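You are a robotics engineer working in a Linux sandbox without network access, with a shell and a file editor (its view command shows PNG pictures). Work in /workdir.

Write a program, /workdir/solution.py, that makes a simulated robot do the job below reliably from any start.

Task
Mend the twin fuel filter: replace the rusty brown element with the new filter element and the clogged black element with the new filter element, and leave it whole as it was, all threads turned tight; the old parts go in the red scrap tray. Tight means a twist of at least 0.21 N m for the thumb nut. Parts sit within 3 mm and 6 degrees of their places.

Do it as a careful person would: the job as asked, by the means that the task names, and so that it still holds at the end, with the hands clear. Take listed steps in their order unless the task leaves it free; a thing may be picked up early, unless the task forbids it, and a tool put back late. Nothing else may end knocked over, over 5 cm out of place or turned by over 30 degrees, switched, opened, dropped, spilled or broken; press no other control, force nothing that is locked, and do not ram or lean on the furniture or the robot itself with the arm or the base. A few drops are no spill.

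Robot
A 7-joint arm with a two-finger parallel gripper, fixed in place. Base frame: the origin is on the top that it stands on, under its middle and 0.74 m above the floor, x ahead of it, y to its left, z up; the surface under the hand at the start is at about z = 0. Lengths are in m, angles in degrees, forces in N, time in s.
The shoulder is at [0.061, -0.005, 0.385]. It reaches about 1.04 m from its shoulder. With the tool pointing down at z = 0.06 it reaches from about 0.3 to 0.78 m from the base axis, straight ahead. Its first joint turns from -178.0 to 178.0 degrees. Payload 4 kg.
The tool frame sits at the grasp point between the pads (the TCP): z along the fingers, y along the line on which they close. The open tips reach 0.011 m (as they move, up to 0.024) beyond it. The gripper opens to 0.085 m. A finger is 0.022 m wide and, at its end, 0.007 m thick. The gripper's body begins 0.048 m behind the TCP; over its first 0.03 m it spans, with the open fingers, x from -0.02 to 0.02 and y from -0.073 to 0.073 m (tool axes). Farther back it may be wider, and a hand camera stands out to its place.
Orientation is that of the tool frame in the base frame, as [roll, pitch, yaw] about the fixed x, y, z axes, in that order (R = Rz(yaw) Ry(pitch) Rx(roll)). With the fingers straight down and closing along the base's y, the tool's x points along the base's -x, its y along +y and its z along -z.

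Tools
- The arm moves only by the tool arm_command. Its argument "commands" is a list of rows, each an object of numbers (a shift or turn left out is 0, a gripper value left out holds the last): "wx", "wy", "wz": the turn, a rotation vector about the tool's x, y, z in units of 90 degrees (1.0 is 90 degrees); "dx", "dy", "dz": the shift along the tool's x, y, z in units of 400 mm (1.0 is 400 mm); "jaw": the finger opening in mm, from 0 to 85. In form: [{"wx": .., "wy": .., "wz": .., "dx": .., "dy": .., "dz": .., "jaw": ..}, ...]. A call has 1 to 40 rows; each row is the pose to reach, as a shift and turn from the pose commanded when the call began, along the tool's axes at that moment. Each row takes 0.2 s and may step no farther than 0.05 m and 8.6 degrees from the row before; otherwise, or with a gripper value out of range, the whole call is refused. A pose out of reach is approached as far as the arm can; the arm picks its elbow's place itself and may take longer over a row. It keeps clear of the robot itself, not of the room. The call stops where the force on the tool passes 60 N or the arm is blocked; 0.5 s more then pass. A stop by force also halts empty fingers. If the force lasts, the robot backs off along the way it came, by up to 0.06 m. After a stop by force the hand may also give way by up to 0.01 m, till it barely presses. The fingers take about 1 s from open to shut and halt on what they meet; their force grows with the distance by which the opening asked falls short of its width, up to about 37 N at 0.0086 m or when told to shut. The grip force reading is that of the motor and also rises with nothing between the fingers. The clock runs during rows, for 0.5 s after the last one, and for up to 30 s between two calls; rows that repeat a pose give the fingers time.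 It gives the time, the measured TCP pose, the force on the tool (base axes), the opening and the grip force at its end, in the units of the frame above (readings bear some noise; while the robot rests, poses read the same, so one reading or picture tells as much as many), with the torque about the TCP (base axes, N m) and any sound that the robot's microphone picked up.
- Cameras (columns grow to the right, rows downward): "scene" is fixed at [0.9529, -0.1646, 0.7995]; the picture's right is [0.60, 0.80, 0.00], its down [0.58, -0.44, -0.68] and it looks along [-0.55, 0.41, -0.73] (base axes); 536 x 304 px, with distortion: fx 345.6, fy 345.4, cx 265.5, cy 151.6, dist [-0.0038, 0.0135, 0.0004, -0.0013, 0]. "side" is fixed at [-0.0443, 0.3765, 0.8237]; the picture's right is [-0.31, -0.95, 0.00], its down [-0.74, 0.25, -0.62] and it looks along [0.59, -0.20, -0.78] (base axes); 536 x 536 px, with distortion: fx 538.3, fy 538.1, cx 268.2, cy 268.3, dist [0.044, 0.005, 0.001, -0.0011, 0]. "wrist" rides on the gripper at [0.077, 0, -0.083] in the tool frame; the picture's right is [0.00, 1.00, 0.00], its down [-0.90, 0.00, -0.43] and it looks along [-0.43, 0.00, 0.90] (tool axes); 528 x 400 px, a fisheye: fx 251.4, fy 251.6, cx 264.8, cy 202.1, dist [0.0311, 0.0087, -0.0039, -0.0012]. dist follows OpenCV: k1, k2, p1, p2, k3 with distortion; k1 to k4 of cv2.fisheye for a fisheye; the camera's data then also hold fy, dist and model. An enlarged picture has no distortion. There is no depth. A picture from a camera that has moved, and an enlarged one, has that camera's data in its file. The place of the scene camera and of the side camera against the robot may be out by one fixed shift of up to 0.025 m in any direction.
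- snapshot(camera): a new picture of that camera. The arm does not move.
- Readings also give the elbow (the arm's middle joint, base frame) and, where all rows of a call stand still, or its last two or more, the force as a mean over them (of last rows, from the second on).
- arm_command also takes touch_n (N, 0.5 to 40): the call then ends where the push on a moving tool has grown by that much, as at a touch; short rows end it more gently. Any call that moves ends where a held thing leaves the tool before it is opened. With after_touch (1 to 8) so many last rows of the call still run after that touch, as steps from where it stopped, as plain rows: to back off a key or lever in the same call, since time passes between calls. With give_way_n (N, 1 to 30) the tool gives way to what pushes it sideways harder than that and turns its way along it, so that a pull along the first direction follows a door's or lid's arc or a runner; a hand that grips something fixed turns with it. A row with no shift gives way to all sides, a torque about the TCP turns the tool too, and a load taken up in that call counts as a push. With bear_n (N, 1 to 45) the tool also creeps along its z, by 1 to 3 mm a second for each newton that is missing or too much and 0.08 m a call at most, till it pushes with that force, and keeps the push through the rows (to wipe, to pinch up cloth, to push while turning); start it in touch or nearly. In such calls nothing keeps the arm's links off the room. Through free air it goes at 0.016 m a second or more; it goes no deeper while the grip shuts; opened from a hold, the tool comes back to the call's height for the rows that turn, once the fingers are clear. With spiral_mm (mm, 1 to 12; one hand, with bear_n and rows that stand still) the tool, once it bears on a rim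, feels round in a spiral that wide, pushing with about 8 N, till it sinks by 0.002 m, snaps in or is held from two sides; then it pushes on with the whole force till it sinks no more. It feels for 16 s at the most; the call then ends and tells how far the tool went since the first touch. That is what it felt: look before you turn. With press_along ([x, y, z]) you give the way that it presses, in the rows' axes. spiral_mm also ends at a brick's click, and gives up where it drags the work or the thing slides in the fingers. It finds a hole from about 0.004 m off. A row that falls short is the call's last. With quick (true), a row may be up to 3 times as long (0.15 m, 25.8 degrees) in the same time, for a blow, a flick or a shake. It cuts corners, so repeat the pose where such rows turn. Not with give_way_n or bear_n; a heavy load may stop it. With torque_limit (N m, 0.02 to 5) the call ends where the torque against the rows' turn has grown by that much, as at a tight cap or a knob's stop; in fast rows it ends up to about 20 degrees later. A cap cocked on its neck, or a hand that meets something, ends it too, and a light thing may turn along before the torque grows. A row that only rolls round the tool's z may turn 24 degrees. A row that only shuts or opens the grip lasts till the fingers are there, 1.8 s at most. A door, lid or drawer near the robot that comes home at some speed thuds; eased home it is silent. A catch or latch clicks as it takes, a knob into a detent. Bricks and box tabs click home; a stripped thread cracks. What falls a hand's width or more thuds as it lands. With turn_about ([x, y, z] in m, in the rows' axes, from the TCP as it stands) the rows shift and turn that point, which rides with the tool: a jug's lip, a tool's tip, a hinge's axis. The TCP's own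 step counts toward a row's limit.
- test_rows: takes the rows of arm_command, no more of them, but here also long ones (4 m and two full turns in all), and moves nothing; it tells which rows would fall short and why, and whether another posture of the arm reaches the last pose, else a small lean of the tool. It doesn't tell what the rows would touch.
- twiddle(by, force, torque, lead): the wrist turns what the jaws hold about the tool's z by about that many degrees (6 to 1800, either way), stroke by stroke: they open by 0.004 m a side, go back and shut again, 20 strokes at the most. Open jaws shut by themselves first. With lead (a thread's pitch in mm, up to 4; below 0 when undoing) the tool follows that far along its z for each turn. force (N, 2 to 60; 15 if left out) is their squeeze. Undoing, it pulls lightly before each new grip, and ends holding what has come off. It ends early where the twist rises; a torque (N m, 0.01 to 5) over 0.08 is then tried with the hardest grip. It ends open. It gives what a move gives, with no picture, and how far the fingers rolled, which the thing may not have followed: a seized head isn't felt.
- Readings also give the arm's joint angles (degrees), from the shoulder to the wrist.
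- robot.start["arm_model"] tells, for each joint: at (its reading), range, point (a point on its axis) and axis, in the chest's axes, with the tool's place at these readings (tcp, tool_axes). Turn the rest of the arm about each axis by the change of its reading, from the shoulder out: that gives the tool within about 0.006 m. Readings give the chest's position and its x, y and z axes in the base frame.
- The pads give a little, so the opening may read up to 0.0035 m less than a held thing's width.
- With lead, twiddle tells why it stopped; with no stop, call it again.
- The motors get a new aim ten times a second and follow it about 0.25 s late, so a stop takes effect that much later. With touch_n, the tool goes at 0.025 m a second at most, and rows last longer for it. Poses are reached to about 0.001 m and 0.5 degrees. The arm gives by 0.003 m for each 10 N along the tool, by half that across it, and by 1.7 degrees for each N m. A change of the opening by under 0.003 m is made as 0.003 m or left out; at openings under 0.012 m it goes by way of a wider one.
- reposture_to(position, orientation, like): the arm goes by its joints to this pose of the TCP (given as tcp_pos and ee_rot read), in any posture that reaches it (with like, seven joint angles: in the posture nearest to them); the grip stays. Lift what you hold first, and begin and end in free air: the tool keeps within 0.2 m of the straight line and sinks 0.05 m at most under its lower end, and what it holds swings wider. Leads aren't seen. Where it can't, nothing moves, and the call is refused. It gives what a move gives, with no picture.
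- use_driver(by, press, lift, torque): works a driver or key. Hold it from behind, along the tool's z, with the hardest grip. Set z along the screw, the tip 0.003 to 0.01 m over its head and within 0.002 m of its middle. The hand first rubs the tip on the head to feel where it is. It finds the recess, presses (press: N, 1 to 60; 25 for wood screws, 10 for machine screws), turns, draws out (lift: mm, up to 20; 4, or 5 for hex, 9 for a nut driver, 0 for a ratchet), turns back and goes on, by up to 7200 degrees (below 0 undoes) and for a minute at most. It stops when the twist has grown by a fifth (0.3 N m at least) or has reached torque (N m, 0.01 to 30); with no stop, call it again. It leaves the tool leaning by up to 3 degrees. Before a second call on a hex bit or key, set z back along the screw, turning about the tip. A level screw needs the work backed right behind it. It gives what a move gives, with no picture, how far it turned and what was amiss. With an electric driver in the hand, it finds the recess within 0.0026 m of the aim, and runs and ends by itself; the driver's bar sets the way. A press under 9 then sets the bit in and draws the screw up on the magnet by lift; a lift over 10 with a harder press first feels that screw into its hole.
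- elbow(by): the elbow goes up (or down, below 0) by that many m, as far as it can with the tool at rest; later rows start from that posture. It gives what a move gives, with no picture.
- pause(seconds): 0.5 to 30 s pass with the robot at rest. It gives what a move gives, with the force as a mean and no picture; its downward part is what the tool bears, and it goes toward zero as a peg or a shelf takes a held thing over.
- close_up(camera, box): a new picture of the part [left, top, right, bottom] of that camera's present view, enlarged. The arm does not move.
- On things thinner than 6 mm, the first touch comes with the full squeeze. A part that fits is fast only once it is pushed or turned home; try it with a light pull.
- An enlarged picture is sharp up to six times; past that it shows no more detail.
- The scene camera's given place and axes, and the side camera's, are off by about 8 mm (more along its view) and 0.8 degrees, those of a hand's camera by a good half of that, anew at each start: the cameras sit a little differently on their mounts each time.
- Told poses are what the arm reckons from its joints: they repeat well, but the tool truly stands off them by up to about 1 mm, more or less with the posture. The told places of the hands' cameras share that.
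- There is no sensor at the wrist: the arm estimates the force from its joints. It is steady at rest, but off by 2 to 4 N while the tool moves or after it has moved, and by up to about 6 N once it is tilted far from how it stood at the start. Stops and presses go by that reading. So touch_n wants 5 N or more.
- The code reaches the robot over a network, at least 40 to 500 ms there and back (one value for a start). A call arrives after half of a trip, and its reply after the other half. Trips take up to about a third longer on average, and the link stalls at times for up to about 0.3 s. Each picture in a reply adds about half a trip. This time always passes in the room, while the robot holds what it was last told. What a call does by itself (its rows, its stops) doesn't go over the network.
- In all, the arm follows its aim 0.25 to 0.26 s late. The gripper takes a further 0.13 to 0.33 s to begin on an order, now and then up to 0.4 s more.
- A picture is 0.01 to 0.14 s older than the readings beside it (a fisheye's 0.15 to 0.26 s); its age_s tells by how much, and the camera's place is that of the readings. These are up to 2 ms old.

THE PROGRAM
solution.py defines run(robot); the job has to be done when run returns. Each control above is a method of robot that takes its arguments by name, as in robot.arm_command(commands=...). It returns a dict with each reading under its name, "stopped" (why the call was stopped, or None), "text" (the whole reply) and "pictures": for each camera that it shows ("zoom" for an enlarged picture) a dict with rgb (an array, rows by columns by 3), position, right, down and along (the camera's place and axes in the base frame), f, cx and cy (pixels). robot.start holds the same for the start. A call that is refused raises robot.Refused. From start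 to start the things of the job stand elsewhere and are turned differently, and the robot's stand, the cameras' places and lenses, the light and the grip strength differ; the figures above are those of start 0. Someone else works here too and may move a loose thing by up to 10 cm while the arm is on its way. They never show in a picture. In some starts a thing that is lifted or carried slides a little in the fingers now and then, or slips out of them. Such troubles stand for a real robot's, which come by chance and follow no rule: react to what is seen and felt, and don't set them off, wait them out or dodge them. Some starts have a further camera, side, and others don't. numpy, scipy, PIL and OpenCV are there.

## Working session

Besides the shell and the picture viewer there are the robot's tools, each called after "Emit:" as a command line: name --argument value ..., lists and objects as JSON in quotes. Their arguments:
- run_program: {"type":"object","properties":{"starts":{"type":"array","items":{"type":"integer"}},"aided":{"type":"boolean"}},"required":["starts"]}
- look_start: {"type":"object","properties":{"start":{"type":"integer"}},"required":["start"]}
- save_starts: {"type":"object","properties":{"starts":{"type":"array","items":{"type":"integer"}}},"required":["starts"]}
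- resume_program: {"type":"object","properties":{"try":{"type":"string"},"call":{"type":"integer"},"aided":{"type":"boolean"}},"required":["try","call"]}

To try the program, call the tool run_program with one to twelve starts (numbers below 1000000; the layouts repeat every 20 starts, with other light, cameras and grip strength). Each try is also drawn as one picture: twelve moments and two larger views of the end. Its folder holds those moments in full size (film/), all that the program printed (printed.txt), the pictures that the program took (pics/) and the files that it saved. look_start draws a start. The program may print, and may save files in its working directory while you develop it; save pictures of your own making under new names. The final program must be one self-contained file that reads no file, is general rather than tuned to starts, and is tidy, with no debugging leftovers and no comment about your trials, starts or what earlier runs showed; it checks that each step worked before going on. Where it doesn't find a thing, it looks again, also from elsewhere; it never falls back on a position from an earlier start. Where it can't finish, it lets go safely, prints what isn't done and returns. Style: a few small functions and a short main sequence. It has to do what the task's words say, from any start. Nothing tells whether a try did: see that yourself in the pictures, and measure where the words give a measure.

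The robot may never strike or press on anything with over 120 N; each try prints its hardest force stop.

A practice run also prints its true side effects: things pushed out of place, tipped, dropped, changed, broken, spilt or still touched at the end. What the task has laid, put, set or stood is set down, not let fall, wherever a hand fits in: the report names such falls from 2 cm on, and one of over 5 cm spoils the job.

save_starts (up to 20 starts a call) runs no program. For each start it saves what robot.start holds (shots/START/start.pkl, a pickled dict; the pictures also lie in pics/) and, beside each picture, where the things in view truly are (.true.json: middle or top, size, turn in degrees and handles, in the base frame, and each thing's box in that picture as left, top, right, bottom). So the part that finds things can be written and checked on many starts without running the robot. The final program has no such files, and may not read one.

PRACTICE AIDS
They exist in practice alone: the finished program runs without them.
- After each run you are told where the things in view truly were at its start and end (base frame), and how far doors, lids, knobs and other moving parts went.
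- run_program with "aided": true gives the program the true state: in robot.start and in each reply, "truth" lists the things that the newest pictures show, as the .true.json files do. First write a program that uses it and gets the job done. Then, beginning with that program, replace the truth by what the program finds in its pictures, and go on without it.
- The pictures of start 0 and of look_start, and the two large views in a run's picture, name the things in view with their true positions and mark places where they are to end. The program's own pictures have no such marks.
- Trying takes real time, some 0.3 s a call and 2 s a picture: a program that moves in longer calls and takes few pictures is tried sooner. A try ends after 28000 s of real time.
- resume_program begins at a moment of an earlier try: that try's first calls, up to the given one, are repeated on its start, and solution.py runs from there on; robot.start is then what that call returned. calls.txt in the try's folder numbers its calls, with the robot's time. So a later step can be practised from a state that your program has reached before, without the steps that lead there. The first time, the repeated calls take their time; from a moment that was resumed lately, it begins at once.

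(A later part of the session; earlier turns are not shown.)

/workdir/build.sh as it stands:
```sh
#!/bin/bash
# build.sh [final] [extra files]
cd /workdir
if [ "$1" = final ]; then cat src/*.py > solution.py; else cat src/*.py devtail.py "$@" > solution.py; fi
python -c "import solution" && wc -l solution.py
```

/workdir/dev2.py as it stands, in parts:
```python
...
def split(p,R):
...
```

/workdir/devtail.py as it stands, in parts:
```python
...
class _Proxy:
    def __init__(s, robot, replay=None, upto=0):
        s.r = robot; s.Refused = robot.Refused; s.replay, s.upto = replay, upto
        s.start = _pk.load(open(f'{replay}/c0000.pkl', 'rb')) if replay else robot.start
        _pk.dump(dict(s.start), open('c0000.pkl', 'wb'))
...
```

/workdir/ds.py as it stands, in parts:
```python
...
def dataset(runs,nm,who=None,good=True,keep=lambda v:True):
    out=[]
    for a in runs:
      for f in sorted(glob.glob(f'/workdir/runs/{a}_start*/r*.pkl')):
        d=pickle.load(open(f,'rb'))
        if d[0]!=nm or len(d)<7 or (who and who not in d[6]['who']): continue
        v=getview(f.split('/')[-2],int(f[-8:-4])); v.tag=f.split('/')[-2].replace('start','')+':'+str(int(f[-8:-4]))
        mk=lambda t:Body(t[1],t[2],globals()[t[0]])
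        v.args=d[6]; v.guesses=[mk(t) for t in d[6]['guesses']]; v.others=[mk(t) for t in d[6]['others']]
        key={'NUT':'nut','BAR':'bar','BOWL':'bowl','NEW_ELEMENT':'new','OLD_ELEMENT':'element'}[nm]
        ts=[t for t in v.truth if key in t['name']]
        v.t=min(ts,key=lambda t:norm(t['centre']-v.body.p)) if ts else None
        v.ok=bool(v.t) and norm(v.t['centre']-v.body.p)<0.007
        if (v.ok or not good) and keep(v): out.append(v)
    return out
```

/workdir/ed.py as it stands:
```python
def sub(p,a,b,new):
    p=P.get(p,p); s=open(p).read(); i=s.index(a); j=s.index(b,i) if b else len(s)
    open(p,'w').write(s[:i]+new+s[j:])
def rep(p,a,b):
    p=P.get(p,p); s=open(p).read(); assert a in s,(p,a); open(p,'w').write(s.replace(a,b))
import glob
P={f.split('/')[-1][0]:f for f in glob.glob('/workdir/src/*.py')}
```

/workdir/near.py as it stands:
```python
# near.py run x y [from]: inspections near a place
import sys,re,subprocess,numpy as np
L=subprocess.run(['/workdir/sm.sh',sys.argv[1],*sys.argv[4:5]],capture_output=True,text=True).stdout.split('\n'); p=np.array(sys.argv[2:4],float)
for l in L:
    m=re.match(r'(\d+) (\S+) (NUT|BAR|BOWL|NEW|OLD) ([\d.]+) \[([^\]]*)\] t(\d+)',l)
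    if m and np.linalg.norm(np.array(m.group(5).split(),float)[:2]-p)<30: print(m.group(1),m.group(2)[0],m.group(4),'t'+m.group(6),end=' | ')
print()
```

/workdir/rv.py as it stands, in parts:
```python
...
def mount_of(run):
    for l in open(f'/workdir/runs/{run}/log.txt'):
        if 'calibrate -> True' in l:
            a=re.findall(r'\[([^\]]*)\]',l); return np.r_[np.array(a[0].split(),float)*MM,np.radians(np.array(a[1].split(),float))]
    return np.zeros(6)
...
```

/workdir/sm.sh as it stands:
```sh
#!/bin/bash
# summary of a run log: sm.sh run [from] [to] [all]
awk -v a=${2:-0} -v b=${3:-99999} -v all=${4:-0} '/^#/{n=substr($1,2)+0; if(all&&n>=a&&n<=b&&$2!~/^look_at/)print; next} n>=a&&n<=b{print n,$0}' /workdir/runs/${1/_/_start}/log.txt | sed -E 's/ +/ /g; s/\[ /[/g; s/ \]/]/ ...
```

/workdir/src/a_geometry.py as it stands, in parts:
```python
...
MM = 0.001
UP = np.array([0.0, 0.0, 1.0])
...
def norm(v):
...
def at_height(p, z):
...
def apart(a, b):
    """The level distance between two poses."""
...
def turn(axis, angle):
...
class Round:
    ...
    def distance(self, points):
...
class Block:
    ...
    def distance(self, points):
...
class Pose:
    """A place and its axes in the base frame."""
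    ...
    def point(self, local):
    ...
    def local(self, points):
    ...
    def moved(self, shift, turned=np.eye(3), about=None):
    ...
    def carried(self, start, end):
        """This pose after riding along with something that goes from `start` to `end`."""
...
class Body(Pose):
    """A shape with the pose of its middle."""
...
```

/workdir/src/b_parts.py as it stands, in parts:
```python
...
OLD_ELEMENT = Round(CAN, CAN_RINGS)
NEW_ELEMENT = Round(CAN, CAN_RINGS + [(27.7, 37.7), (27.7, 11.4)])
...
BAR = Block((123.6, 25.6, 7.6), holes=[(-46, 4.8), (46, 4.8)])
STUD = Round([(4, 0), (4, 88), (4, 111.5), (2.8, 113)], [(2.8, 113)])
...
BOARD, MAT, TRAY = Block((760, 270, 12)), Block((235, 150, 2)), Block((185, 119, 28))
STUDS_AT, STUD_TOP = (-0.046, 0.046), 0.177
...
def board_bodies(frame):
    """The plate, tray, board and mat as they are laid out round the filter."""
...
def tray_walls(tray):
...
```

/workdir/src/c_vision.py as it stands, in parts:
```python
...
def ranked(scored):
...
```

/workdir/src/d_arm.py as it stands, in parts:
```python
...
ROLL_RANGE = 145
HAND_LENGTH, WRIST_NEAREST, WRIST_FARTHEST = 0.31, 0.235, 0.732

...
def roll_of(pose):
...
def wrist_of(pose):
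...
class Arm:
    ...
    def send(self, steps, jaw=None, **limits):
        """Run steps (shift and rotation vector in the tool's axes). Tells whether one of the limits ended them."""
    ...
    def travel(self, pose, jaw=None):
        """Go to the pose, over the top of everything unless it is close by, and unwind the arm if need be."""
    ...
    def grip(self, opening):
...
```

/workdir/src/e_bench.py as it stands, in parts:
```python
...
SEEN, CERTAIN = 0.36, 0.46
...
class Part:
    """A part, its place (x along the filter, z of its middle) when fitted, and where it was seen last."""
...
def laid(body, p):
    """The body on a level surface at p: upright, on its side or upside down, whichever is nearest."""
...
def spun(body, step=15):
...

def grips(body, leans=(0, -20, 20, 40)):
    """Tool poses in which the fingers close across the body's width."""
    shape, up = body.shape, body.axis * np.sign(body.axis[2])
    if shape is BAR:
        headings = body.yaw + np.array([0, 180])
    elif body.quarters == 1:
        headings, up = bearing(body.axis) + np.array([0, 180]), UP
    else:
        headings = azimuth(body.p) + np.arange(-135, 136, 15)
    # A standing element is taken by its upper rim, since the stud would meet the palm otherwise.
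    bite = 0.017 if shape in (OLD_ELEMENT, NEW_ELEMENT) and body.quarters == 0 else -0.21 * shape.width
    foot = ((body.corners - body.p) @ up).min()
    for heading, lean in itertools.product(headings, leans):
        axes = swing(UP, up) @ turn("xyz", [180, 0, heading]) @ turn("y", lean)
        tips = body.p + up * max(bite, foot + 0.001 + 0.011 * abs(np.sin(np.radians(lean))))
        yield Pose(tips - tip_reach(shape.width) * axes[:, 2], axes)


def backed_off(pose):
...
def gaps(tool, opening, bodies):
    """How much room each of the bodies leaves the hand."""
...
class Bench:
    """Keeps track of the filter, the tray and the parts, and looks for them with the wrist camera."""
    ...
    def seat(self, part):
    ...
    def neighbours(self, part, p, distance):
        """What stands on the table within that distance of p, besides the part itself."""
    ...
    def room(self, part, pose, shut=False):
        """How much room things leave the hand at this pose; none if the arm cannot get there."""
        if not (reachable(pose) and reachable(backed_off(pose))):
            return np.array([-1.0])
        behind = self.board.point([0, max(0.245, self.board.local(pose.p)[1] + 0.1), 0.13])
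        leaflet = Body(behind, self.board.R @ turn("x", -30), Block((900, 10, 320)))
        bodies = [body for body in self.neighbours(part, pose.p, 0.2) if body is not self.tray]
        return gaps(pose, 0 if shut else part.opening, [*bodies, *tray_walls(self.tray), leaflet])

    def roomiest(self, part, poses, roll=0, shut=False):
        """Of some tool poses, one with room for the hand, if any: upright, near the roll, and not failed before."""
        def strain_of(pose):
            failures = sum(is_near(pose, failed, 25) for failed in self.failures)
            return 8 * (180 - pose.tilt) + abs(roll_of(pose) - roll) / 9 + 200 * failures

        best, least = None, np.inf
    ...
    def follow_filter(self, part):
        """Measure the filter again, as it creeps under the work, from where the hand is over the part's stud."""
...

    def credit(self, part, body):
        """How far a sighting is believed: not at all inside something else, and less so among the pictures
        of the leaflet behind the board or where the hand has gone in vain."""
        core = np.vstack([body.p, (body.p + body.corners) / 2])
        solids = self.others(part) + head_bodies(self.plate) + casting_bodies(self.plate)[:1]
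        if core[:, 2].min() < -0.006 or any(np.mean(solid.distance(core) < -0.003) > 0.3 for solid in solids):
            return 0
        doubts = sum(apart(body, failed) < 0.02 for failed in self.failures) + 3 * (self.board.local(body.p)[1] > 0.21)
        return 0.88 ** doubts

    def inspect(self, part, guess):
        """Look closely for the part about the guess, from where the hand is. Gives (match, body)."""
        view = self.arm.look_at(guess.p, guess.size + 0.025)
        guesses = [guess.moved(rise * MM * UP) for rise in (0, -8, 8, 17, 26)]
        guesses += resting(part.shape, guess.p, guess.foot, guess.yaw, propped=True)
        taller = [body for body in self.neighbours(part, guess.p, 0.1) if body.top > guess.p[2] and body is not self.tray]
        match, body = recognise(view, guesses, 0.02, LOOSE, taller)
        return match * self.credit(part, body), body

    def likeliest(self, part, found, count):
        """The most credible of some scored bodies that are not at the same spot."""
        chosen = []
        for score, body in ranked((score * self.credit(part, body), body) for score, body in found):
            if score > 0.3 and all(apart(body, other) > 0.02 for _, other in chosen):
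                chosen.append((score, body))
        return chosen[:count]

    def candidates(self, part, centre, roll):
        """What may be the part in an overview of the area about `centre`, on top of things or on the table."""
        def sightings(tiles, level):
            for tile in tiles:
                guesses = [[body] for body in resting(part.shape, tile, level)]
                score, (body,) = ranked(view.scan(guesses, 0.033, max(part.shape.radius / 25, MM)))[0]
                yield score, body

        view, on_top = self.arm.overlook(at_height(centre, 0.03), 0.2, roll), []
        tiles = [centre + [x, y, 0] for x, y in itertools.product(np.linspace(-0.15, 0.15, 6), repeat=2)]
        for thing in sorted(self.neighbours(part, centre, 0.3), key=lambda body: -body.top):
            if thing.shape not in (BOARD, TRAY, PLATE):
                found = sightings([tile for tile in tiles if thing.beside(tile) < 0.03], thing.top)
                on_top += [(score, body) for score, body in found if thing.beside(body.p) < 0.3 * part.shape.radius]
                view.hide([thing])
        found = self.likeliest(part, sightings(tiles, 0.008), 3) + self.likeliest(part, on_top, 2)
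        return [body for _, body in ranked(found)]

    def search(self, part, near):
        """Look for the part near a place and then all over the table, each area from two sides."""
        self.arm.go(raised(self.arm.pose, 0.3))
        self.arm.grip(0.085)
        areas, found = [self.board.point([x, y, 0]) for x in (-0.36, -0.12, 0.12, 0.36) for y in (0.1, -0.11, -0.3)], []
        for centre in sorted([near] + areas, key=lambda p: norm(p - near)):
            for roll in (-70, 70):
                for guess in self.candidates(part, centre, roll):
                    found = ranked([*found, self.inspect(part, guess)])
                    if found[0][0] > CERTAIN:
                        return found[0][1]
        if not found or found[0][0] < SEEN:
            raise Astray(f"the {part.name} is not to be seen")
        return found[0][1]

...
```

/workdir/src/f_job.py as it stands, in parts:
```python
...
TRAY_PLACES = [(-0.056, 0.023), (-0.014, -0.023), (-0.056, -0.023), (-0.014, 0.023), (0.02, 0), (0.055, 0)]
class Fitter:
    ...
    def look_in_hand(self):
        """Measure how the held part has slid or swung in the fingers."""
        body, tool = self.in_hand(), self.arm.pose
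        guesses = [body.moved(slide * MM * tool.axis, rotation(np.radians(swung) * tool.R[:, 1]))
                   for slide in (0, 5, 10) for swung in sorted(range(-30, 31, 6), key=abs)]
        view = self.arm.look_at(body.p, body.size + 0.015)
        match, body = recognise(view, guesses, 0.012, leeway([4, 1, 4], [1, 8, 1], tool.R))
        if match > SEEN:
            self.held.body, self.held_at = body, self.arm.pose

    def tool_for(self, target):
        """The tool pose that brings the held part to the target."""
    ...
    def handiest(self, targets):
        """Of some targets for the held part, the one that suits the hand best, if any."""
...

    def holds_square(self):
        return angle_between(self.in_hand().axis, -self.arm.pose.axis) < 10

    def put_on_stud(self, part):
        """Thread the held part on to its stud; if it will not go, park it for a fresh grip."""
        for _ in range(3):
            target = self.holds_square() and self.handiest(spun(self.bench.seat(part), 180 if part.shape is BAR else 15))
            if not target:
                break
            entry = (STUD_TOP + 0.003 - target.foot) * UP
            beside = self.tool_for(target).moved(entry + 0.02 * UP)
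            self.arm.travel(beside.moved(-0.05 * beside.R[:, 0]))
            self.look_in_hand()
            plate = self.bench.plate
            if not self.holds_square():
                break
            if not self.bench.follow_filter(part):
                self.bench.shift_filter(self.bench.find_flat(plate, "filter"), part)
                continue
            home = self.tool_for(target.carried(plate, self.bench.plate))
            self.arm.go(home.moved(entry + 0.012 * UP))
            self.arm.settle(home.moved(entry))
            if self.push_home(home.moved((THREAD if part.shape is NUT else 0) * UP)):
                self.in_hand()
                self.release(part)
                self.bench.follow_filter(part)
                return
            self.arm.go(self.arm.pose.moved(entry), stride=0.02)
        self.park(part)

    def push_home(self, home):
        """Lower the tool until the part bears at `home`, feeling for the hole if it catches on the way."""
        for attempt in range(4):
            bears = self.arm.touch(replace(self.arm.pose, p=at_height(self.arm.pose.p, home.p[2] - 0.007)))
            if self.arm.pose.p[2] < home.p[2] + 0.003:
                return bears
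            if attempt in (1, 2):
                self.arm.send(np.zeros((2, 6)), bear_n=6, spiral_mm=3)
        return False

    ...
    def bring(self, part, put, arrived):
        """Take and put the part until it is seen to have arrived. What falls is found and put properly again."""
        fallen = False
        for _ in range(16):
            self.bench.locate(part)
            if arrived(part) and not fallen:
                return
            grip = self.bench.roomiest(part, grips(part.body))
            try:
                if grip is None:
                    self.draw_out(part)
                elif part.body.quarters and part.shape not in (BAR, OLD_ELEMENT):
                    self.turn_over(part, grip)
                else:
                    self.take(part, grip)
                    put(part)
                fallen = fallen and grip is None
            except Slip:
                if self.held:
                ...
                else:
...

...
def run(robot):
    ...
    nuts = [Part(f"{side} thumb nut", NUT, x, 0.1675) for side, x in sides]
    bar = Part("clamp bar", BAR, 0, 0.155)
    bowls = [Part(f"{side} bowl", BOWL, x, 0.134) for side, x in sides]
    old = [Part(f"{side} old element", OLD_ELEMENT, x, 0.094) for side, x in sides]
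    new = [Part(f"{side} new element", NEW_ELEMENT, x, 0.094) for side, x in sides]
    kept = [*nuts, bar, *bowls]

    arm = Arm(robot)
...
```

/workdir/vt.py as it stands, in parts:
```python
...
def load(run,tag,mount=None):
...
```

```bash
cd /workdir && ./sm.sh 019_23 178 182 1 170; ./sm.sh 019_23 320 325 1 170 | grep -v cands; ./sm.sh 019_23 467 475 1 170| grep -v cands; python near.py 019_23 698 522 183 | cut -c1-120; grep "face" runs/019_start28/log.txt | cut -c1-150 | tail -7
```

```text
#178 go<touch 1 {'touch_n': 8} 464.1s p[384.3 254.5 130.6] r[179.9,-0.2,38.0] F[1.4 -0.6 0.3] T0.12 w74.4 q-32,-36
#179 grip<grasp 1 466.3s p[384.4 254.6 130.7] r[179.9,-0.2,38.0] F[1.7 -0.7 0.5] T0.11 w55.7 q-32,-36
#180 go<take 7 468.5s p[384.1 253.9 255.2] r[179.9,-0.2,38.0] F[1.7 1.5 -1.9] T0.06 w55.7 q-44,-26
#181 go<over_the_top 10 471.1s p[621.5 353.8 251.3] r[-179.9,0.2,38.0] F[1.7 0.3 -1.1] T-0.03 w51.5 q-37,-7 heard: thud stopped in row 8: the held thing left the tool; th
181 !! Slip a part slipped from the fingers
#182 grip<release 1 472.5s p[621.6 353.9 251.4] r[-179.9,0.1,38.0] F[1.4 -0.6 -0.7] T0.0 w74.4 q-37,-7
321 search OLD 0.23 [160.4 138.4 51.6] t90.0 y-177.1 d[9.2 -1.3 15.7] ERR [-35.6 -202.6 8.6] T t2 y-38.0
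322 search OLD 0.27 [-78.6 15.2 33.] t89.2 y-150.5 d[11.3 14.7 -3.1] ERR [-274.6 -325.8 -10.] T t2 y-38.0
#323 go<over_the_top 10 1011.7s p[477.8 273.1 220.5] r[-179.7,0.0,89.7] F[1.6 0.4 0.7] T0.08 w74.4 q-11,50
324 locate OLD 0.27 [460.6 285.6 160.8] t115.0 y171.3 d[-16.9 11.9 8.6] ERR [-15.4 30.6 66.8] T t0 y0.0
324 == search first old element
#325 go<search 2 1015.0s p[477.4 273. 300.8] r[180.0,-0.3,89.6] F[1.4 0.4 -0.2] T0.06 w74.4 q-13,51
467 search OLD 0.25 [-97.7 14.8 28.5] t90.1 y-165.0 d[-7.7 13.1 -7.3] ERR [-293.7 -326.2 -14.5] T t2 y-38.0
468 search OLD 0.29 [-63.3 26.5 37.8] t168.0 y-154.7 d[-23.2 -3.3 1.8] ERR [-259.3 -314.5 -5.2] T t2 y-38.0
#469 go<over_the_top 9 1566.7s p[508.2 277.1 219.4] r[179.7,0.0,31.7] F[1. 0.5 0.9] T-0.12 w74.4 q-2,-2
470 locate OLD 0.43 [505.2 276.7 11.6] t92.0 y-148.9 d[-2. -0.8 -13.9] ERR [29.2 21.7 -82.4] T t0 y0.0
470 !! Astray the hand has no room at the first old element
#471 grip<withdraw 1 1570.2s p[507.5 276.9 219.4] r[179.7,0.0,31.8] F[1.6 0.7 0.2] T-0.08 w85.1 q-2,-2
#472 go<withdraw 3 1571.6s p[507.3 276.6 360.6] r[179.7,-0.1,31.8] F[2.2 0.8 -1.3] T0.1 w85.1 q-3,-1
472 END
216 s 0.38 t89 | 428 s 0.39 t89 | 
#4 face<find_filter   16.6s p[ 491.8 -120.4  388.8] r[179.9, 0.0, -15.9] F[-0.9 -1.4  1.3] T-0.11 w85.3 q-2,-1
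#238 face<travel<carry_over   590.8s p[ 348.7 -163.   348.2] r[174.5, -9.9, -76.9] F[-2.8 -0.1 -0.6] T0.02 w56.1 q-27,-69
#239 face<travel<carry_over   593.6s p[ 394.7 -196.6  368.1] r[176.1, -2.1, -55.8] F[-1.8 -0.5 -0.3] T-0.04 w56.1 q-13,-34
#240 face<travel<carry_over   596.4s p[ 440.1 -236.6  389.1] r[-180.0, 0.0, -31.9] F[-1.4 -0.3 -0.5] T-0.16 w56.1 q1,0
#248 face<travel<carry_over   615.0s p[ 339.4 -173.4  350.7] r[174.6, -9.4, -79.4] F[-1.7  0.7  0.1] T-0.04 w56.1 q-27,-68
#249 face<travel<carry_over   617.6s p[ 376.4 -224.5  370.6] r[176.2, -1.8, -60.8] F[-1.   0.7 -1.1] T-0.16 w56.1 q-14,-34
#250 face<travel<carry_over   620.4s p[ 405.6 -284.5  389.5] r[-180.0, 0.0, -39.6] F[-0.3 -0.4 -0.6] T-0.16 w56.1 q1,0
```

```bash
cd /workdir && cat > t21.py <<'E'
# all inspections: raw match, true/false, board-local place
from rv import *
KEY={'NUT':'nut','BAR':'bar','BOWL':'bowl','NEW_ELEMENT':'element','OLD_ELEMENT':'element'}
rows=[]
for a in sys.argv[1:]:
  for d in sorted(glob.glob(f'runs/{a}_start*')):
    B=[t for t in pickle.load(open(d+'/c0000.pkl','rb'))['truth'] if t['name']=='clamp bar'][0]
    F=Pose(at_height(np.array(B['centre']),0),turn('z',B['yaw'])); F=F.moved(0.04*F.R[:,1])
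    for l in open(d+'/log.txt'):
        if l[0]=='#': n=int(l.split()[0][1:])
        if 'REC inspect' not in l: continue
        p=l.split(); a=re.findall(r'\[([^\]]*)\]',l); pos=np.array(a[0].split(),float)*MM
        err=norm(np.array(a[2].split(),float)) if len(a)>2 else 999
        rows.append((p[2],float(p[3]),F.local(pos),err,f"{d[5:].replace('start','')}:{n}",p[1][8:]))
for nm in KEY:
    for zone in (0,1):
        L=[r for r in rows if r[0]==nm and r[3]>30 and (r[2][1]>0.21)==zone]
        if L: print(nm,'leaflet' if zone else 'table',len(L),np.percentile([r[1] for r in L],[50,90,99]),*[f"{r[4]} {r[1]} {(r[2]*1000).astype(int)}" for r in sorted(L,key=lambda r:-r[1])[:5]])
E
timeout 300 python t21.py 014 019
```

```text
NUT table 7 [0.3  0.46 0.56] 014_36:68 0.57 [159 -84  20] 014_37:382 0.38 [ 45 -58  26] 014_37:380 0.31 [ -4 -60  94] 014_37:383 0.3 [ 29 -71 167] 014_37:381 0.28 [-218 -142   21]
BAR table 36 [0.45 0.47 0.68] 014_19:254 0.68 [ 182 -188   -1] 014_19:256 0.68 [ 181 -190    4] 014_19:259 0.54 [ 182 -190    4] 014_31:372 0.47 [-118  -72   16] 014_31:388 0.47 [-119  -55   51]
BOWL table 785 [0.29 0.39 0.46] 019_19:156 0.57 [ -40 -180   18] 014_29:941 0.53 [ 51 -47  66] 014_18:312 0.52 [ 51 -40  79] 014_19:432 0.51 [231  11  62] 014_29:934 0.51 [ 51 -47  66]
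NEW_ELEMENT table 243 [0.24 0.35 0.4 ] 014_21:409 0.41 [236   3  90] 014_21:706 0.41 [189  73  93] 014_21:452 0.4 [236   2  90] 014_21:583 0.4 [193  53  95] 014_21:366 0.39 [227  11  92]
NEW_ELEMENT leaflet 4 [0.25 0.27 0.28] 014_21:584 0.28 [186 221  26] 014_21:469 0.25 [186 217  35] 014_21:690 0.25 [186 218  32] 014_21:369 0.24 [186 217  33]
OLD_ELEMENT table 173 [0.26 0.33 0.39] 019_23:470 0.43 [ 75 -18  11] 019_23:348 0.4 [ 52 -21 156] 019_23:224 0.38 [ 47 -21 152] 019_23:190 0.37 [182   9  38] 019_23:201 0.37 [ 80 -17  24]
OLD_ELEMENT leaflet 2 [0.26 0.26 0.26] 019_23:205 0.26 [113 228  33] 019_23:362 0.26 [113 228  34]
```

```bash
cd /workdir && cat > t22.py <<'E'
from t20 import *
F=[]
for d in sorted(glob.glob('/workdir/runs/01[0-3]_start*')):
    B=[t for t in pickle.load(open(d+'/c0000.pkl','rb'))['truth'] if t['name']=='clamp bar'][0]
    Fr=Pose(at_height(np.array(B['centre']),0),turn('z',B['yaw']))
    for f in sorted(glob.glob(d+'/r*.pkl')):
        x=pickle.load(open(f,'rb'))
        if len(x)>6 and x[0] in KEY and Fr.local(x[2])[1]>0.235: F.append((f,x[0],Fr.local(x[2])))
print(len(F)); F=F[:120]
with mp.Pool(2) as p: R=p.map(one,[f[0] for f in F],1)
for r,f in sorted(zip(R,F),key=lambda e:-e[0]['m'])[:14]: print(r['tag'],f[1],r['m'],r['old'],r['err'],r['tilt'],f[2])
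E
timeout 500 python t22.py
```

```text
35
013_25:587 OLD_ELEMENT 0.66 0.6 1 0 [0.17 0.25 0.03]
013_25:589 OLD_ELEMENT 0.66 0.61 1 0 [0.17 0.25 0.03]
013_25:592 OLD_ELEMENT 0.66 0.61 1 0 [0.17 0.25 0.03]
013_25:596 OLD_ELEMENT 0.66 0.6 1 0 [0.17 0.25 0.03]
013_25:599 OLD_ELEMENT 0.54 0.55 1 0 [0.17 0.25 0.03]
013_25:339 NUT 0.42 0.46 302 97 [0.12 0.31 0.03]
013_25:328 NUT 0.41 0.37 296 82 [0.13 0.3  0.02]
013_25:623 OLD_ELEMENT 0.39 0.49 194 89 [0.2  0.31 0.07]
013_25:324 NUT 0.37 0.41 304 90 [0.18 0.31 0.01]
013_21:96 NUT 0.35 0.47 317 89 [-0.07  0.27  0.01]
013_25:224 NUT 0.35 0.49 283 95 [0.18 0.29 0.01]
013_25:225 NUT 0.35 0.49 274 89 [0.12 0.29 0.02]
013_25:329 NUT 0.35 0.46 298 66 [0.2  0.31 0.02]
013_25:334 NUT 0.35 0.34 311 65 [0.1  0.32 0.02]
```

```bash
cd /workdir && ./sm.sh 019_28 233 243 1 190; ./sm.sh 019_16 186 210 1 190 | grep -v cands; ./sm.sh 019_16 249 258 1 190
```

```text
#233 go<touch 1 {'touch_n': 8} 572.8s p[381.3 258.2 73.9] r[177.2,2.5,38.9] F[-1.4 -0.8 1.8] T-0.06 w74.1 q-30,-45
#234 grip<grasp 1 574.8s p[381.2 258.2 73.9] r[177.0,2.9,38.4] F[-2.1 -0.6 0.5] T-0.04 w56.1 q-30,-45
#235 go<take 4 576.5s p[381.8 257.5 134.] r[177.3,2.8,38.5] F[-1.1 -0.1 -0.8] T-0.24 w56.1 q-37,-40
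#236 go<over_the_top 27 584.1s p[282.2 -137.3 127.3] r[179.5,-19.6,-96.7] F[-2.2 0.1 -0.4] T-0.1 w56.1 q1,-176
#237 go<travel 5 587.3s p[300.5 -140.8 328.4] r[179.6,-19.7,-96.6] F[-1.1 -0.5 -1.5] T-0.03 w56.1 q-43,-104
#238 face<travel<carry_over 590.8s p[348.7 -163. 348.2] r[174.5,-9.9,-76.9] F[-2.8 -0.1 -0.6] T0.02 w56.1 q-27,-69
#239 face<travel<carry_over 593.6s p[394.7 -196.6 368.1] r[176.1,-2.1,-55.8] F[-1.8 -0.5 -0.3] T-0.04 w56.1 q-13,-34
#240 face<travel<carry_over 596.4s p[440.1 -236.6 389.1] r[-180.0,0.0,-31.9] F[-1.4 -0.3 -0.5] T-0.16 w56.1 q1,0
#241 go<over_the_top 15 601.9s p[281.9 -137.4 127.2] r[179.5,-19.5,-96.9] F[-2.1 -0.8 -0.6] T0.0 w56.1 q-0,-176
242 H:lower NEW 0.69 [280.6 -143.7 90.5] t0.4 y-96.2 d[-0.2 0.3 -0.5] ERR [-0.4 1.3 -0.5] T t0 y12.0
#243 go<lower 1 604.3s p[281.9 -137.5 127.3] r[179.5,-19.5,-96.9] F[-2.1 -0.5 -0.7] T-0.01 w56.1 q-0,-176 out of reach,approached as far as the arm can: row 1 (row 1: joint 4,7 at its end (1
#186 grip<grasp 1 419.9s p[450.5 -92.4 132.4] r[-179.7,-0.3,-13.6] F[0.9 -0.9 -1.3] T0.1 w55.2 q-29,-34
#187 go<take 7 421.9s p[449.9 -92.2 254.4] r[-179.6,-0.3,-13.5] F[2. 2.9 -3.9] T-0.01 w55.2 q-41,-23
#188 go<over_the_top 10 424.6s p[682.9 -184.5 143.1] r[180.0,-0.3,-13.6] F[1.4 0.6 -1.3] T0.21 w55.2 q-32,-13
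189 H:lower OLD 0.60 [682. -184.3 105.2] t0.3 y-44.6 d[-0.3 0. -0.5] ERR [-2. 0.7 0.2] T t0 y-45.0
#190 go<lower 1 426.5s p[682.7 -183.3 144.5] r[180.0,-0.3,-13.6] F[1. 0.6 -0.9] T0.21 w55.2 q-32,-13
#191 go<touch 2 {'touch_n': 6} 427.7s p[682.3 -184.3 122.5] r[-179.6,0.0,-13.1] F[0.2 0.4 -0.4] T0.16 w50.0 q-31,-12 stopped in row 1: the held thing left the tool; the commanded pose is now
191 !! Slip a part slipped from the fingers
#192 grip<release 1 429.1s p[682.3 -184.6 122.4] r[-179.6,-0.1,-13.1] F[0.7 0.3 -0.9] T0.16 w74.0 q-31,-12
#193 go<release 2 430.1s p[681.6 -184.2 182.6] r[-179.5,-0.1,-13.0] F[2.8 0.1 -1.3] T0.1 w74.0 q-32,-11
193 == search first old element
#194 go<search 3 432.0s p[682.5 -185.1 298.7] r[-179.6,-0.1,-13.1] F[1.4 -1. 1.7] T0.17 w74.0 q-34,-8
#195 grip<search 1 434.1s p[682.3 -184.5 299.8] r[-179.6,-0.1,-13.1] F[1.7 -0.9 1.1] T0.13 w85.2 q-34,-8
#196 go<over_the_top 13 437.3s p[684.1 -224.4 299.9] r[-179.9,0.1,-86.4] F[1.7 2.2 -1.5] T0.17 w84.8 q-21,-73
198 search OLD 0.71 [690.5 -199.5 43.4] t1.1 y-80.0 d[3. -11.6 -2.4] ERR [-2.5 2.5 -2.6] T t0 y-24.0
#199 go<over_the_top 14 452.9s p[690.8 -201.4 140.6] r[-179.3,0.9,-17.7] F[0. 1. 0.] T0.05 w74.0 q-30,-12
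200 locate OLD 0.61 [691. -200.2 45.3] t0.0 y-79.9 d[0.5 -0.7 2.] ERR [-2. 1.8 -0.7] T t0 y-24.0
#201 go<travel 1 454.9s p[690.9 -200.2 143.2] r[179.8,0.2,-17.7] F[1. 1.4 -0.1] T0.13 w74.0 q-29,-13
#202 go<touch 2 {'touch_n': 8} 458.1s p[691.2 -199.8 90.2] r[180.0,-0.2,-17.7] F[1. 0.3 0.3] T0.18 w74.0 q-29,-15 stopped in row 2: the force on the tool changed by as much as was asked; the
203 grasp OLD 0.29 [694.4 -190.7 50.4] t115.0 y-112.6 d[3.4 9.5 5.1] ERR [-4.6 72.3 4.4] T t0 y-24.0
203 !! Slip the first old element is not between the fingers
#204 grip<release 1 460.5s p[691.2 -200. 90.2] r[180.0,-0.2,-17.7] F[1.2 0.1 -0.1] T0.19 w74.0 q-29,-15
#205 go<release 2 461.4s p[691.1 -199.7 149.4] r[-179.9,-0.2,-17.7] F[1.3 0.3 1.3] T0.14 w74.0 q-30,-14
#206 go<over_the_top 11 464.2s p[691.2 -201.6 143.] r[180.0,0.0,12.6] F[0.8 1.8 -1.1] T0.15 w74.0 q-34,15
207 locate OLD 0.26 [697.5 -181.1 55.9] t65.0 y140.2 d[6.5 19.2 10.6] ERR [-1.5 81.9 9.9] T t0 y-24.0
207 == search first old element
#208 go<search 4 467.3s p[690.6 -199.8 299.9] r[180.0,-0.1,12.7] F[1.9 1.7 0.2] T0.2 w74.0 q-35,20
#209 grip<search 1 468.6s p[690.6 -199.8 300.] r[180.0,-0.1,12.7] F[1.9 1.8 0.2] T0.18 w85.2 q-35,20
#210 go<over_the_top 16 472.4s p[693.3 -242.4 299.3] r[-179.9,-0.1,-87.7] F[0.1 2.8 -1.4] T0.07 w85.2 q-20,-72
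#249 go<travel 1 543.2s p[522.4 20. 139.6] r[179.9,0.0,2.6] F[0. 1.8 -2.7] T0.03 w74.4 q-31,-29
#250 go<touch 2 {'touch_n': 8} 546.1s p[522.5 20. 79.6] r[179.9,0.1,2.6] F[0.2 -0.3 -1.2] T0.2 w74.4 q-26,-32
251 grasp NEW 0.71 [522.4 20.3 43.2] t0.0 y179.8 d[0.4 0.2 0.7] ERR [-1.6 0.3 1.2] T t0 y155.0
#252 go<touch 1 {'touch_n': 8} 548.6s p[522. 20.8 81.1] r[-180.0,-0.5,2.6] F[1.5 -0.4 -1.5] T0.1 w74.4 q-26,-32
#253 grip<grasp 1 550.0s p[522.7 20.3 84.] r[-179.8,-0.6,2.7] F[-0.8 -1.6 2.] T0.02 w51.6 q-26,-32
253 !! Slip the fingers missed the first new element
#254 grip<release 1 551.8s p[522.9 20.3 84.1] r[-179.9,-0.5,2.6] F[0.4 -0.7 -3.3] T-0.02 w74.4 q-26,-32
#255 go<release 2 552.8s p[521.7 20. 141.] r[-179.9,-0.5,2.6] F[-0.2 0.1 -2.] T0.09 w74.4 q-30,-28
#256 go<over_the_top 11 555.6s p[522.8 20.1 139.5] r[179.8,0.3,-27.8] F[1.4 0.9 -0.6] T0.14 w74.4 q-24,-52
257 locate NEW 0.70 [523.8 21.5 43.] t0.0 y179.9 d[1.8 1.3 0.6] ERR [-0.2 -0.5 1.] T t0 y156.0
#258 go<travel 1 557.8s p[523.3 21.5 140.5] r[-179.8,-0.1,-27.2] F[0.3 -0.2 -1.5] T0.1 w74.4 q-24,-52
```

```bash
cd /workdir && cat > t23.py <<'E'
import glob,re,sys,collections,pickle
import numpy as np
N=collections.Counter(); S=collections.defaultdict(list); D=collections.defaultdict(list)
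for a in sys.argv[1:]:
  for d in sorted(glob.glob(f'runs/{a}_start*')):
    sh=None; tag=d[5:].replace('start',''); t0=0
    for l in open(d+'/log.txt'):
        if l[0]=='#':
            n=l.split()[0]; m=re.search(r' ([\d.]+)s p\[',l)
            if m: t=float(m.group(1)); where=l.split()[1]
            if 'grip<grasp' in l or 'regrip' in l: t0=t
            if 'go<take' in l: N[sh]+=1
        if 'REC inspect<grasp' in l: sh=l.split()[2]
        if 'REC look_in_hand' in l:
            v=np.array(re.findall(r'd\[([^\]]*)\]',l)[0].split(),float)
            if np.linalg.norm(v)>2.6: S[sh].append(f"{tag}{n}:{v[2]:.0f}/{np.hypot(*v[:2]):.0f}")
        if l.startswith('!!') and 'slipped' in l: D[sh].append(f'{tag}{n}:{where.split("<")[-1][:5]},{t-t0:.0f}s')
for sh in N: print(sh,N[sh],'\n  slides',*S[sh],'\n  slips',*D[sh])
E
python t23.py 012 013 014 019
```

```text
NUT 66 
  slides 014_19#231:-6/0 014_31#74:-6/3 014_33#353:-5/0 014_36#375:-4/2 014_36#381:2/2 014_36#413:-5/3 019_18#117:-3/3 019_31#151:-3/2 
  slips 013_25#172:go,428s 014_19#107:go,270s 014_19#141:roll,344s 014_19#180:grip,427s 014_19#199:go,462s 019_31#134:touch,6s
BAR 37 
  slides 012_10#318:-2/1 014_22#132:-2/1 019_10#133:-4/1 019_25#314:-4/0 
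  slips 014_31#346:go,666s 019_18#297:take,2s
BOWL 72 
  slides 014_23#422:-4/1 019_18#149:-10/1 019_19#166:-3/1 
  slips 012_10#266:take,2s 012_16#277:trave,4s 012_16#317:take,1s 014_23#143:go,366s 014_28#294:go,684s 014_37#260:go,507s 019_37#149:take,1s
OLD_ELEMENT 37 
  slides 014_18#498:-4/3 014_18#516:-3/2 014_21#251:-2/2 019_18#201:-4/2 019_21#204:-4/2 019_28#200:-3/1 019_31#235:-3/1 
  slips 012_16#173:trave,4s 013_25#569:go,1174s 013_25#580:go,1191s 013_25#702:go,1428s 014_18#476:go,1048s 014_18#486:go,1063s 014_22#197:go,509s 019_10#181:take,2s 019_16#191:touch,8s 019_23#181:over_,5s
NEW_ELEMENT 36 
  slides 
  slips 014_21#303:go,637s 014_21#318:go,666s 014_23#266:go,610s 014_28#259:go,613s 014_31#254:go,520s 019_21#219:over_,3s
```

```bash
cd /workdir && cp -r src src_bak_b && python - <<'E'
from ed import *
rep('e','def grips(body, leans=(0, -20, 20, 40)):','def grips(body, leans=(0, -25, 25, 40)):')
sub('e','    # A standing element is taken','    foot = ((body','''    bite = -0.21 * shape.width
    if shape in (OLD_ELEMENT, NEW_ELEMENT) and body.quarters == 0:
        # Only a leaning hand can take an element well below its rim and still let the stud pass the palm.
        bite, leans = 0.004, [lean for lean in leans if lean]
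''')
rep('e','''        return gaps(pose, 0 if shut else part.opening, [*bodies, *tray_walls(self.tray), leaflet])
''','''        bodies += [*tray_walls(self.tray), leaflet]
        return np.minimum(*(gaps(tool, 0 if shut else part.opening, bodies) for tool in (pose, backed_off(pose))))
''')
rep('e','''            return 8 * (180 - pose.tilt) + abs(roll_of(pose) - roll) / 9 + 200 * failures
''','''            stretch = abs(norm(wrist_of(pose)[:2]) - WRIST_EASIEST)
            return 8 * (180 - pose.tilt) + abs(roll_of(pose) - roll) / 9 + 200 * stretch + 200 * failures
''')
rep('d','HAND_LENGTH, WRIST_NEAREST, WRIST_FARTHEST = 0.31, 0.235, 0.732','HAND_LENGTH = 0.31\nWRIST_NEAREST, WRIST_EASIEST, WRIST_FARTHEST = 0.235, 0.53, 0.732')
sub('e','    def credit','    def inspect','''    def credit(self, part, body):
        """How far a sighting is believed: not at all if it is sunk in something, and less so among the pictures
        of the leaflet behind the board or where the hand has gone in vain."""
        solids = [solid for solid in self.neighbours(part, body.p, 0.1) if solid.shape not in (TRAY, STUD)]
        clearance = min([body.p[2], *(solid.distance(body.p) for solid in solids)])
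        if clearance < min(part.shape.width, part.shape.height) / 2 - 0.012:
            return 0
        doubts = sum(apart(body, failed) < 0.02 for failed in self.failures) + (self.board.local(body.p)[1] > 0.21)
        return 0.88 ** doubts

''')
sub('e','    def likeliest','    def candidates','''    def likeliest(self, part, found, count, tried):
        """The most credible of some scored bodies, not at the same spot and rather not at one already tried."""
        def worth(score, body):
            return score * self.credit(part, body) * 0.85 ** sum(apart(body, other) < 0.02 for other in tried)

        chosen = []
        for score, body in ranked((worth(*entry), entry[1]) for entry in found):
            if score > 0.27 and all(apart(body, other) > 0.02 for _, other in chosen):
                chosen.append((score, body))
        return chosen[:count]

''')
rep('e','def candidates(self, part, centre, roll):','def candidates(self, part, centre, roll, tried):')
rep('e','sightings(tiles, 0.008), 3) + self.likeliest(part, on_top, 2)','sightings(tiles, 0.008), 3, tried) + self.likeliest(part, on_top, 2, tried)')
sub('e','        areas, found = [self','        if not found or','''        areas = [self.board.point([x, y, 0]) for x in (-0.36, -0.12, 0.12, 0.36) for y in (0.13, -0.1, -0.3)]
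        tried, found = [], []
        for centre, roll in itertools.product(sorted([near] + areas, key=lambda p: norm(p - near)), (-70, 70)):
            for guess in self.candidates(part, centre, roll, tried):
                tried.append(guess)
                found = ranked([*found, self.inspect(part, guess)])
                if found[0][0] > CERTAIN:
                    return found[0][1]
''')
rep('e','''            if match > SEEN:
                part.body = body
''','''            if match > (SEEN if grip else CERTAIN - 0.02):
                part.body = body
''')
sub('f','    def holds_square','            if not self.bench.follow_filter(part):','''    def put_on_stud(self, part):
        """Thread the held part on to its stud; if it will not go, park it for a fresh grip."""
        for _ in range(3):
            target = self.handiest(spun(self.bench.seat(part), 180 if part.shape is BAR else 15))
            if target is None or part.body.quarters:
                break
            entry = (STUD_TOP + 0.003 - target.foot) * UP
            above = self.tool_for(target).moved(entry + 0.02 * UP)
            self.arm.travel(above.moved(-0.06 * at_height(above.R[:, 0], 0)))
            self.look_in_hand()
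            plate = self.bench.plate
            if self.handiest([target]) is None:
                continue
''')
rep('f','self.arm.send(np.zeros((2, 6)), bear_n=6, spiral_mm=3)','self.arm.send(np.zeros((2, 6)), bear_n=6, spiral_mm=3, press_along=(-UP @ self.arm.pose.R).tolist())')
E
./build.sh && cat > t24.py <<'E'
# which grips get chosen for the elements in each layout
from rv import *
import json
class A: pass
for k in range(20):
    T={}
    for f in glob.glob(f'shots/{k}/pics/*.true.json'):
        for t in json.load(open(f))['things']:
            if 'centre' in t: T[t['name']+str(t['centre'])]=t
    T=list(T.values()); B=[t for t in T if t['name']=='clamp bar'][0]
    old=[Part('o',OLD_ELEMENT,x,0.094) for x in STUDS_AT]; new=[Part('n',NEW_ELEMENT,x,0.094) for x in STUDS_AT]
    arm=A(); b=Bench(arm,old+new); b.plate,b.tray,b.board,_=board_bodies(Pose(np.array(B['centre']),turn('z',B['yaw'])))
    for p in old: p.body=b.seat(p)
    for p,t in zip(new,[t for t in T if 'new' in t['name']]): p.body=Body(np.array(t['centre']),np.eye(3),NEW_ELEMENT)
    def d(p,g): return 'None' if g is None else f"{np.sign(g.R[2,0])*(180-g.tilt):.0f}/{roll_of(g):.0f}/{norm(wrist_of(g)[:2])*100:.0f}/{b.room(p,g).min()*1000:.0f}"
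    out=[]; t0=time.time()
    for i,p in enumerate(old+new):
        if p.body is None: continue
        g=b.roomiest(p,grips(p.body)); s=d(p,g)
        tg=spun(laid(p.body,b.tray.point([*TRAY_PLACES[i],-0.01])) if i<2 else b.seat(p))
        h=b.roomiest(p,[g.carried(p.body,t) for t in tg],roll_of(g)); out.append(s+' > '+d(p,h)); p.body=tg[0]
    print(k,' | '.join(out),f'{time.time()-t0:.1f}s')
E
timeout 500 python t24.py
```

```text
1403 solution.py
0 -25/59/51/9 > -25/137/59/10 | -25/89/53/9 > -25/122/64/13 | -25/-74/55/14 > -25/49/53/9 | -25/0/47/23 > -25/-82/54/9 0.3s
1 -25/59/51/9 > -25/137/59/10 | -25/89/53/9 > -25/122/64/13 | -25/0/44/22 > -25/43/54/9 | -25/29/54/11 > -25/72/57/9 0.3s
2 -25/59/49/9 > -25/138/56/10 | -25/-74/54/9 > -25/-101/66/18 | -25/15/45/8 > -25/33/52/9 | -25/-44/51/26 > -25/-70/55/9 0.3s
3 -25/44/52/9 > -25/140/56/10 | -25/-74/54/9 > -25/-115/63/12 | -25/0/51/15 > -25/29/54/9 | 25/61/48/12 > 25/100/53/9 0.3s
4 -25/59/47/9 > -25/138/54/10 | -25/59/55/9 > -25/122/59/12 | -25/29/53/10 > -25/41/50/9 | -25/0/45/35 > -25/71/52/9 0.3s
5 -25/59/49/9 > -25/138/56/10 | -25/-74/54/9 > -25/-101/66/18 | -25/44/55/10 > -25/41/51/9 | -25/-74/55/17 > -25/-72/54/9 0.2s
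6 -25/59/51/9 > -25/137/59/10 | -25/89/53/9 > -25/122/64/13 | -25/-15/44/16 > -25/39/54/9 | -25/0/51/14 > -25/-84/54/9 0.3s
7 -25/44/48/9 > -25/128/54/10 | -25/-59/53/9 > -25/-114/59/14 | -25/-59/54/19 > -25/19/51/9 | -25/0/45/36 > -25/53/54/9 0.3s
8 -25/59/49/9 > -25/138/56/10 | -25/-74/54/9 > -25/-101/66/18 | -25/0/41/36 > -25/35/52/9 | -25/0/54/5 > -25/-77/53/9 0.3s
9 -25/59/51/9 > -25/137/59/10 | -25/89/53/9 > -25/122/64/13 | 25/-61/51/14 > 25/-132/53/9 | -25/0/45/36 > -25/-80/55/9 0.2s
10 -25/59/54/9 > -25/139/61/10 | 25/76/51/9 > 25/64/67/9 | 25/-76/53/10 > 25/-116/53/9 | -25/15/59/10 > -25/-94/54/9 0.2s
11 -25/59/54/9 > -25/139/61/10 | 25/76/51/9 > 25/64/67/9 | -25/0/47/36 > -25/54/54/9 | 25/-76/52/33 > 25/78/52/9 0.2s
12 -25/59/54/9 > -25/139/61/10 | 25/76/51/9 > 25/64/67/9 | 25/-76/52/15 > 25/-121/54/9 | -25/0/47/36 > -25/-94/54/9 0.2s
13 -25/59/49/9 > -25/138/56/10 | -25/-74/54/9 > -25/-101/66/18 | -25/0/49/21 > -25/41/51/9 | -25/44/40/12 > -25/71/54/9 0.3s
14 -25/59/47/9 > -25/138/54/10 | -25/59/55/9 > -25/122/59/12 | -25/0/44/36 > -25/27/51/8 | -25/-59/44/14 > -25/-63/54/9 0.3s
15 -25/59/51/9 > -25/137/59/10 | -25/89/53/9 > -25/122/64/13 | -25/44/54/11 > -25/45/53/9 | -25/0/50/26 > -25/-82/54/9 0.2s
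16 -25/59/49/9 > -25/138/56/10 | -25/-74/54/9 > -25/-101/66/18 | -25/-59/55/25 > -25/30/53/9 | -25/15/50/8 > -25/67/55/9 0.3s
17 -25/59/49/9 > -25/138/56/10 | -25/-74/54/9 > -25/-101/66/18 | -25/-59/53/12 > -25/28/53/8 | -25/29/41/16 > -25/71/54/9 0.3s
18 -25/59/54/9 > -25/139/61/10 | 25/76/51/9 > 25/64/67/9 | 25/61/51/30 > 25/72/43/9 | -25/0/53/14 > -25/-99/53/9 0.2s
19 -25/44/52/9 > -25/140/56/10 | -25/-74/54/9 > -25/-115/63/12 | 25/76/51/26 > 25/106/47/7 | -25/0/45/36 > -25/-83/52/9 0.2s
```

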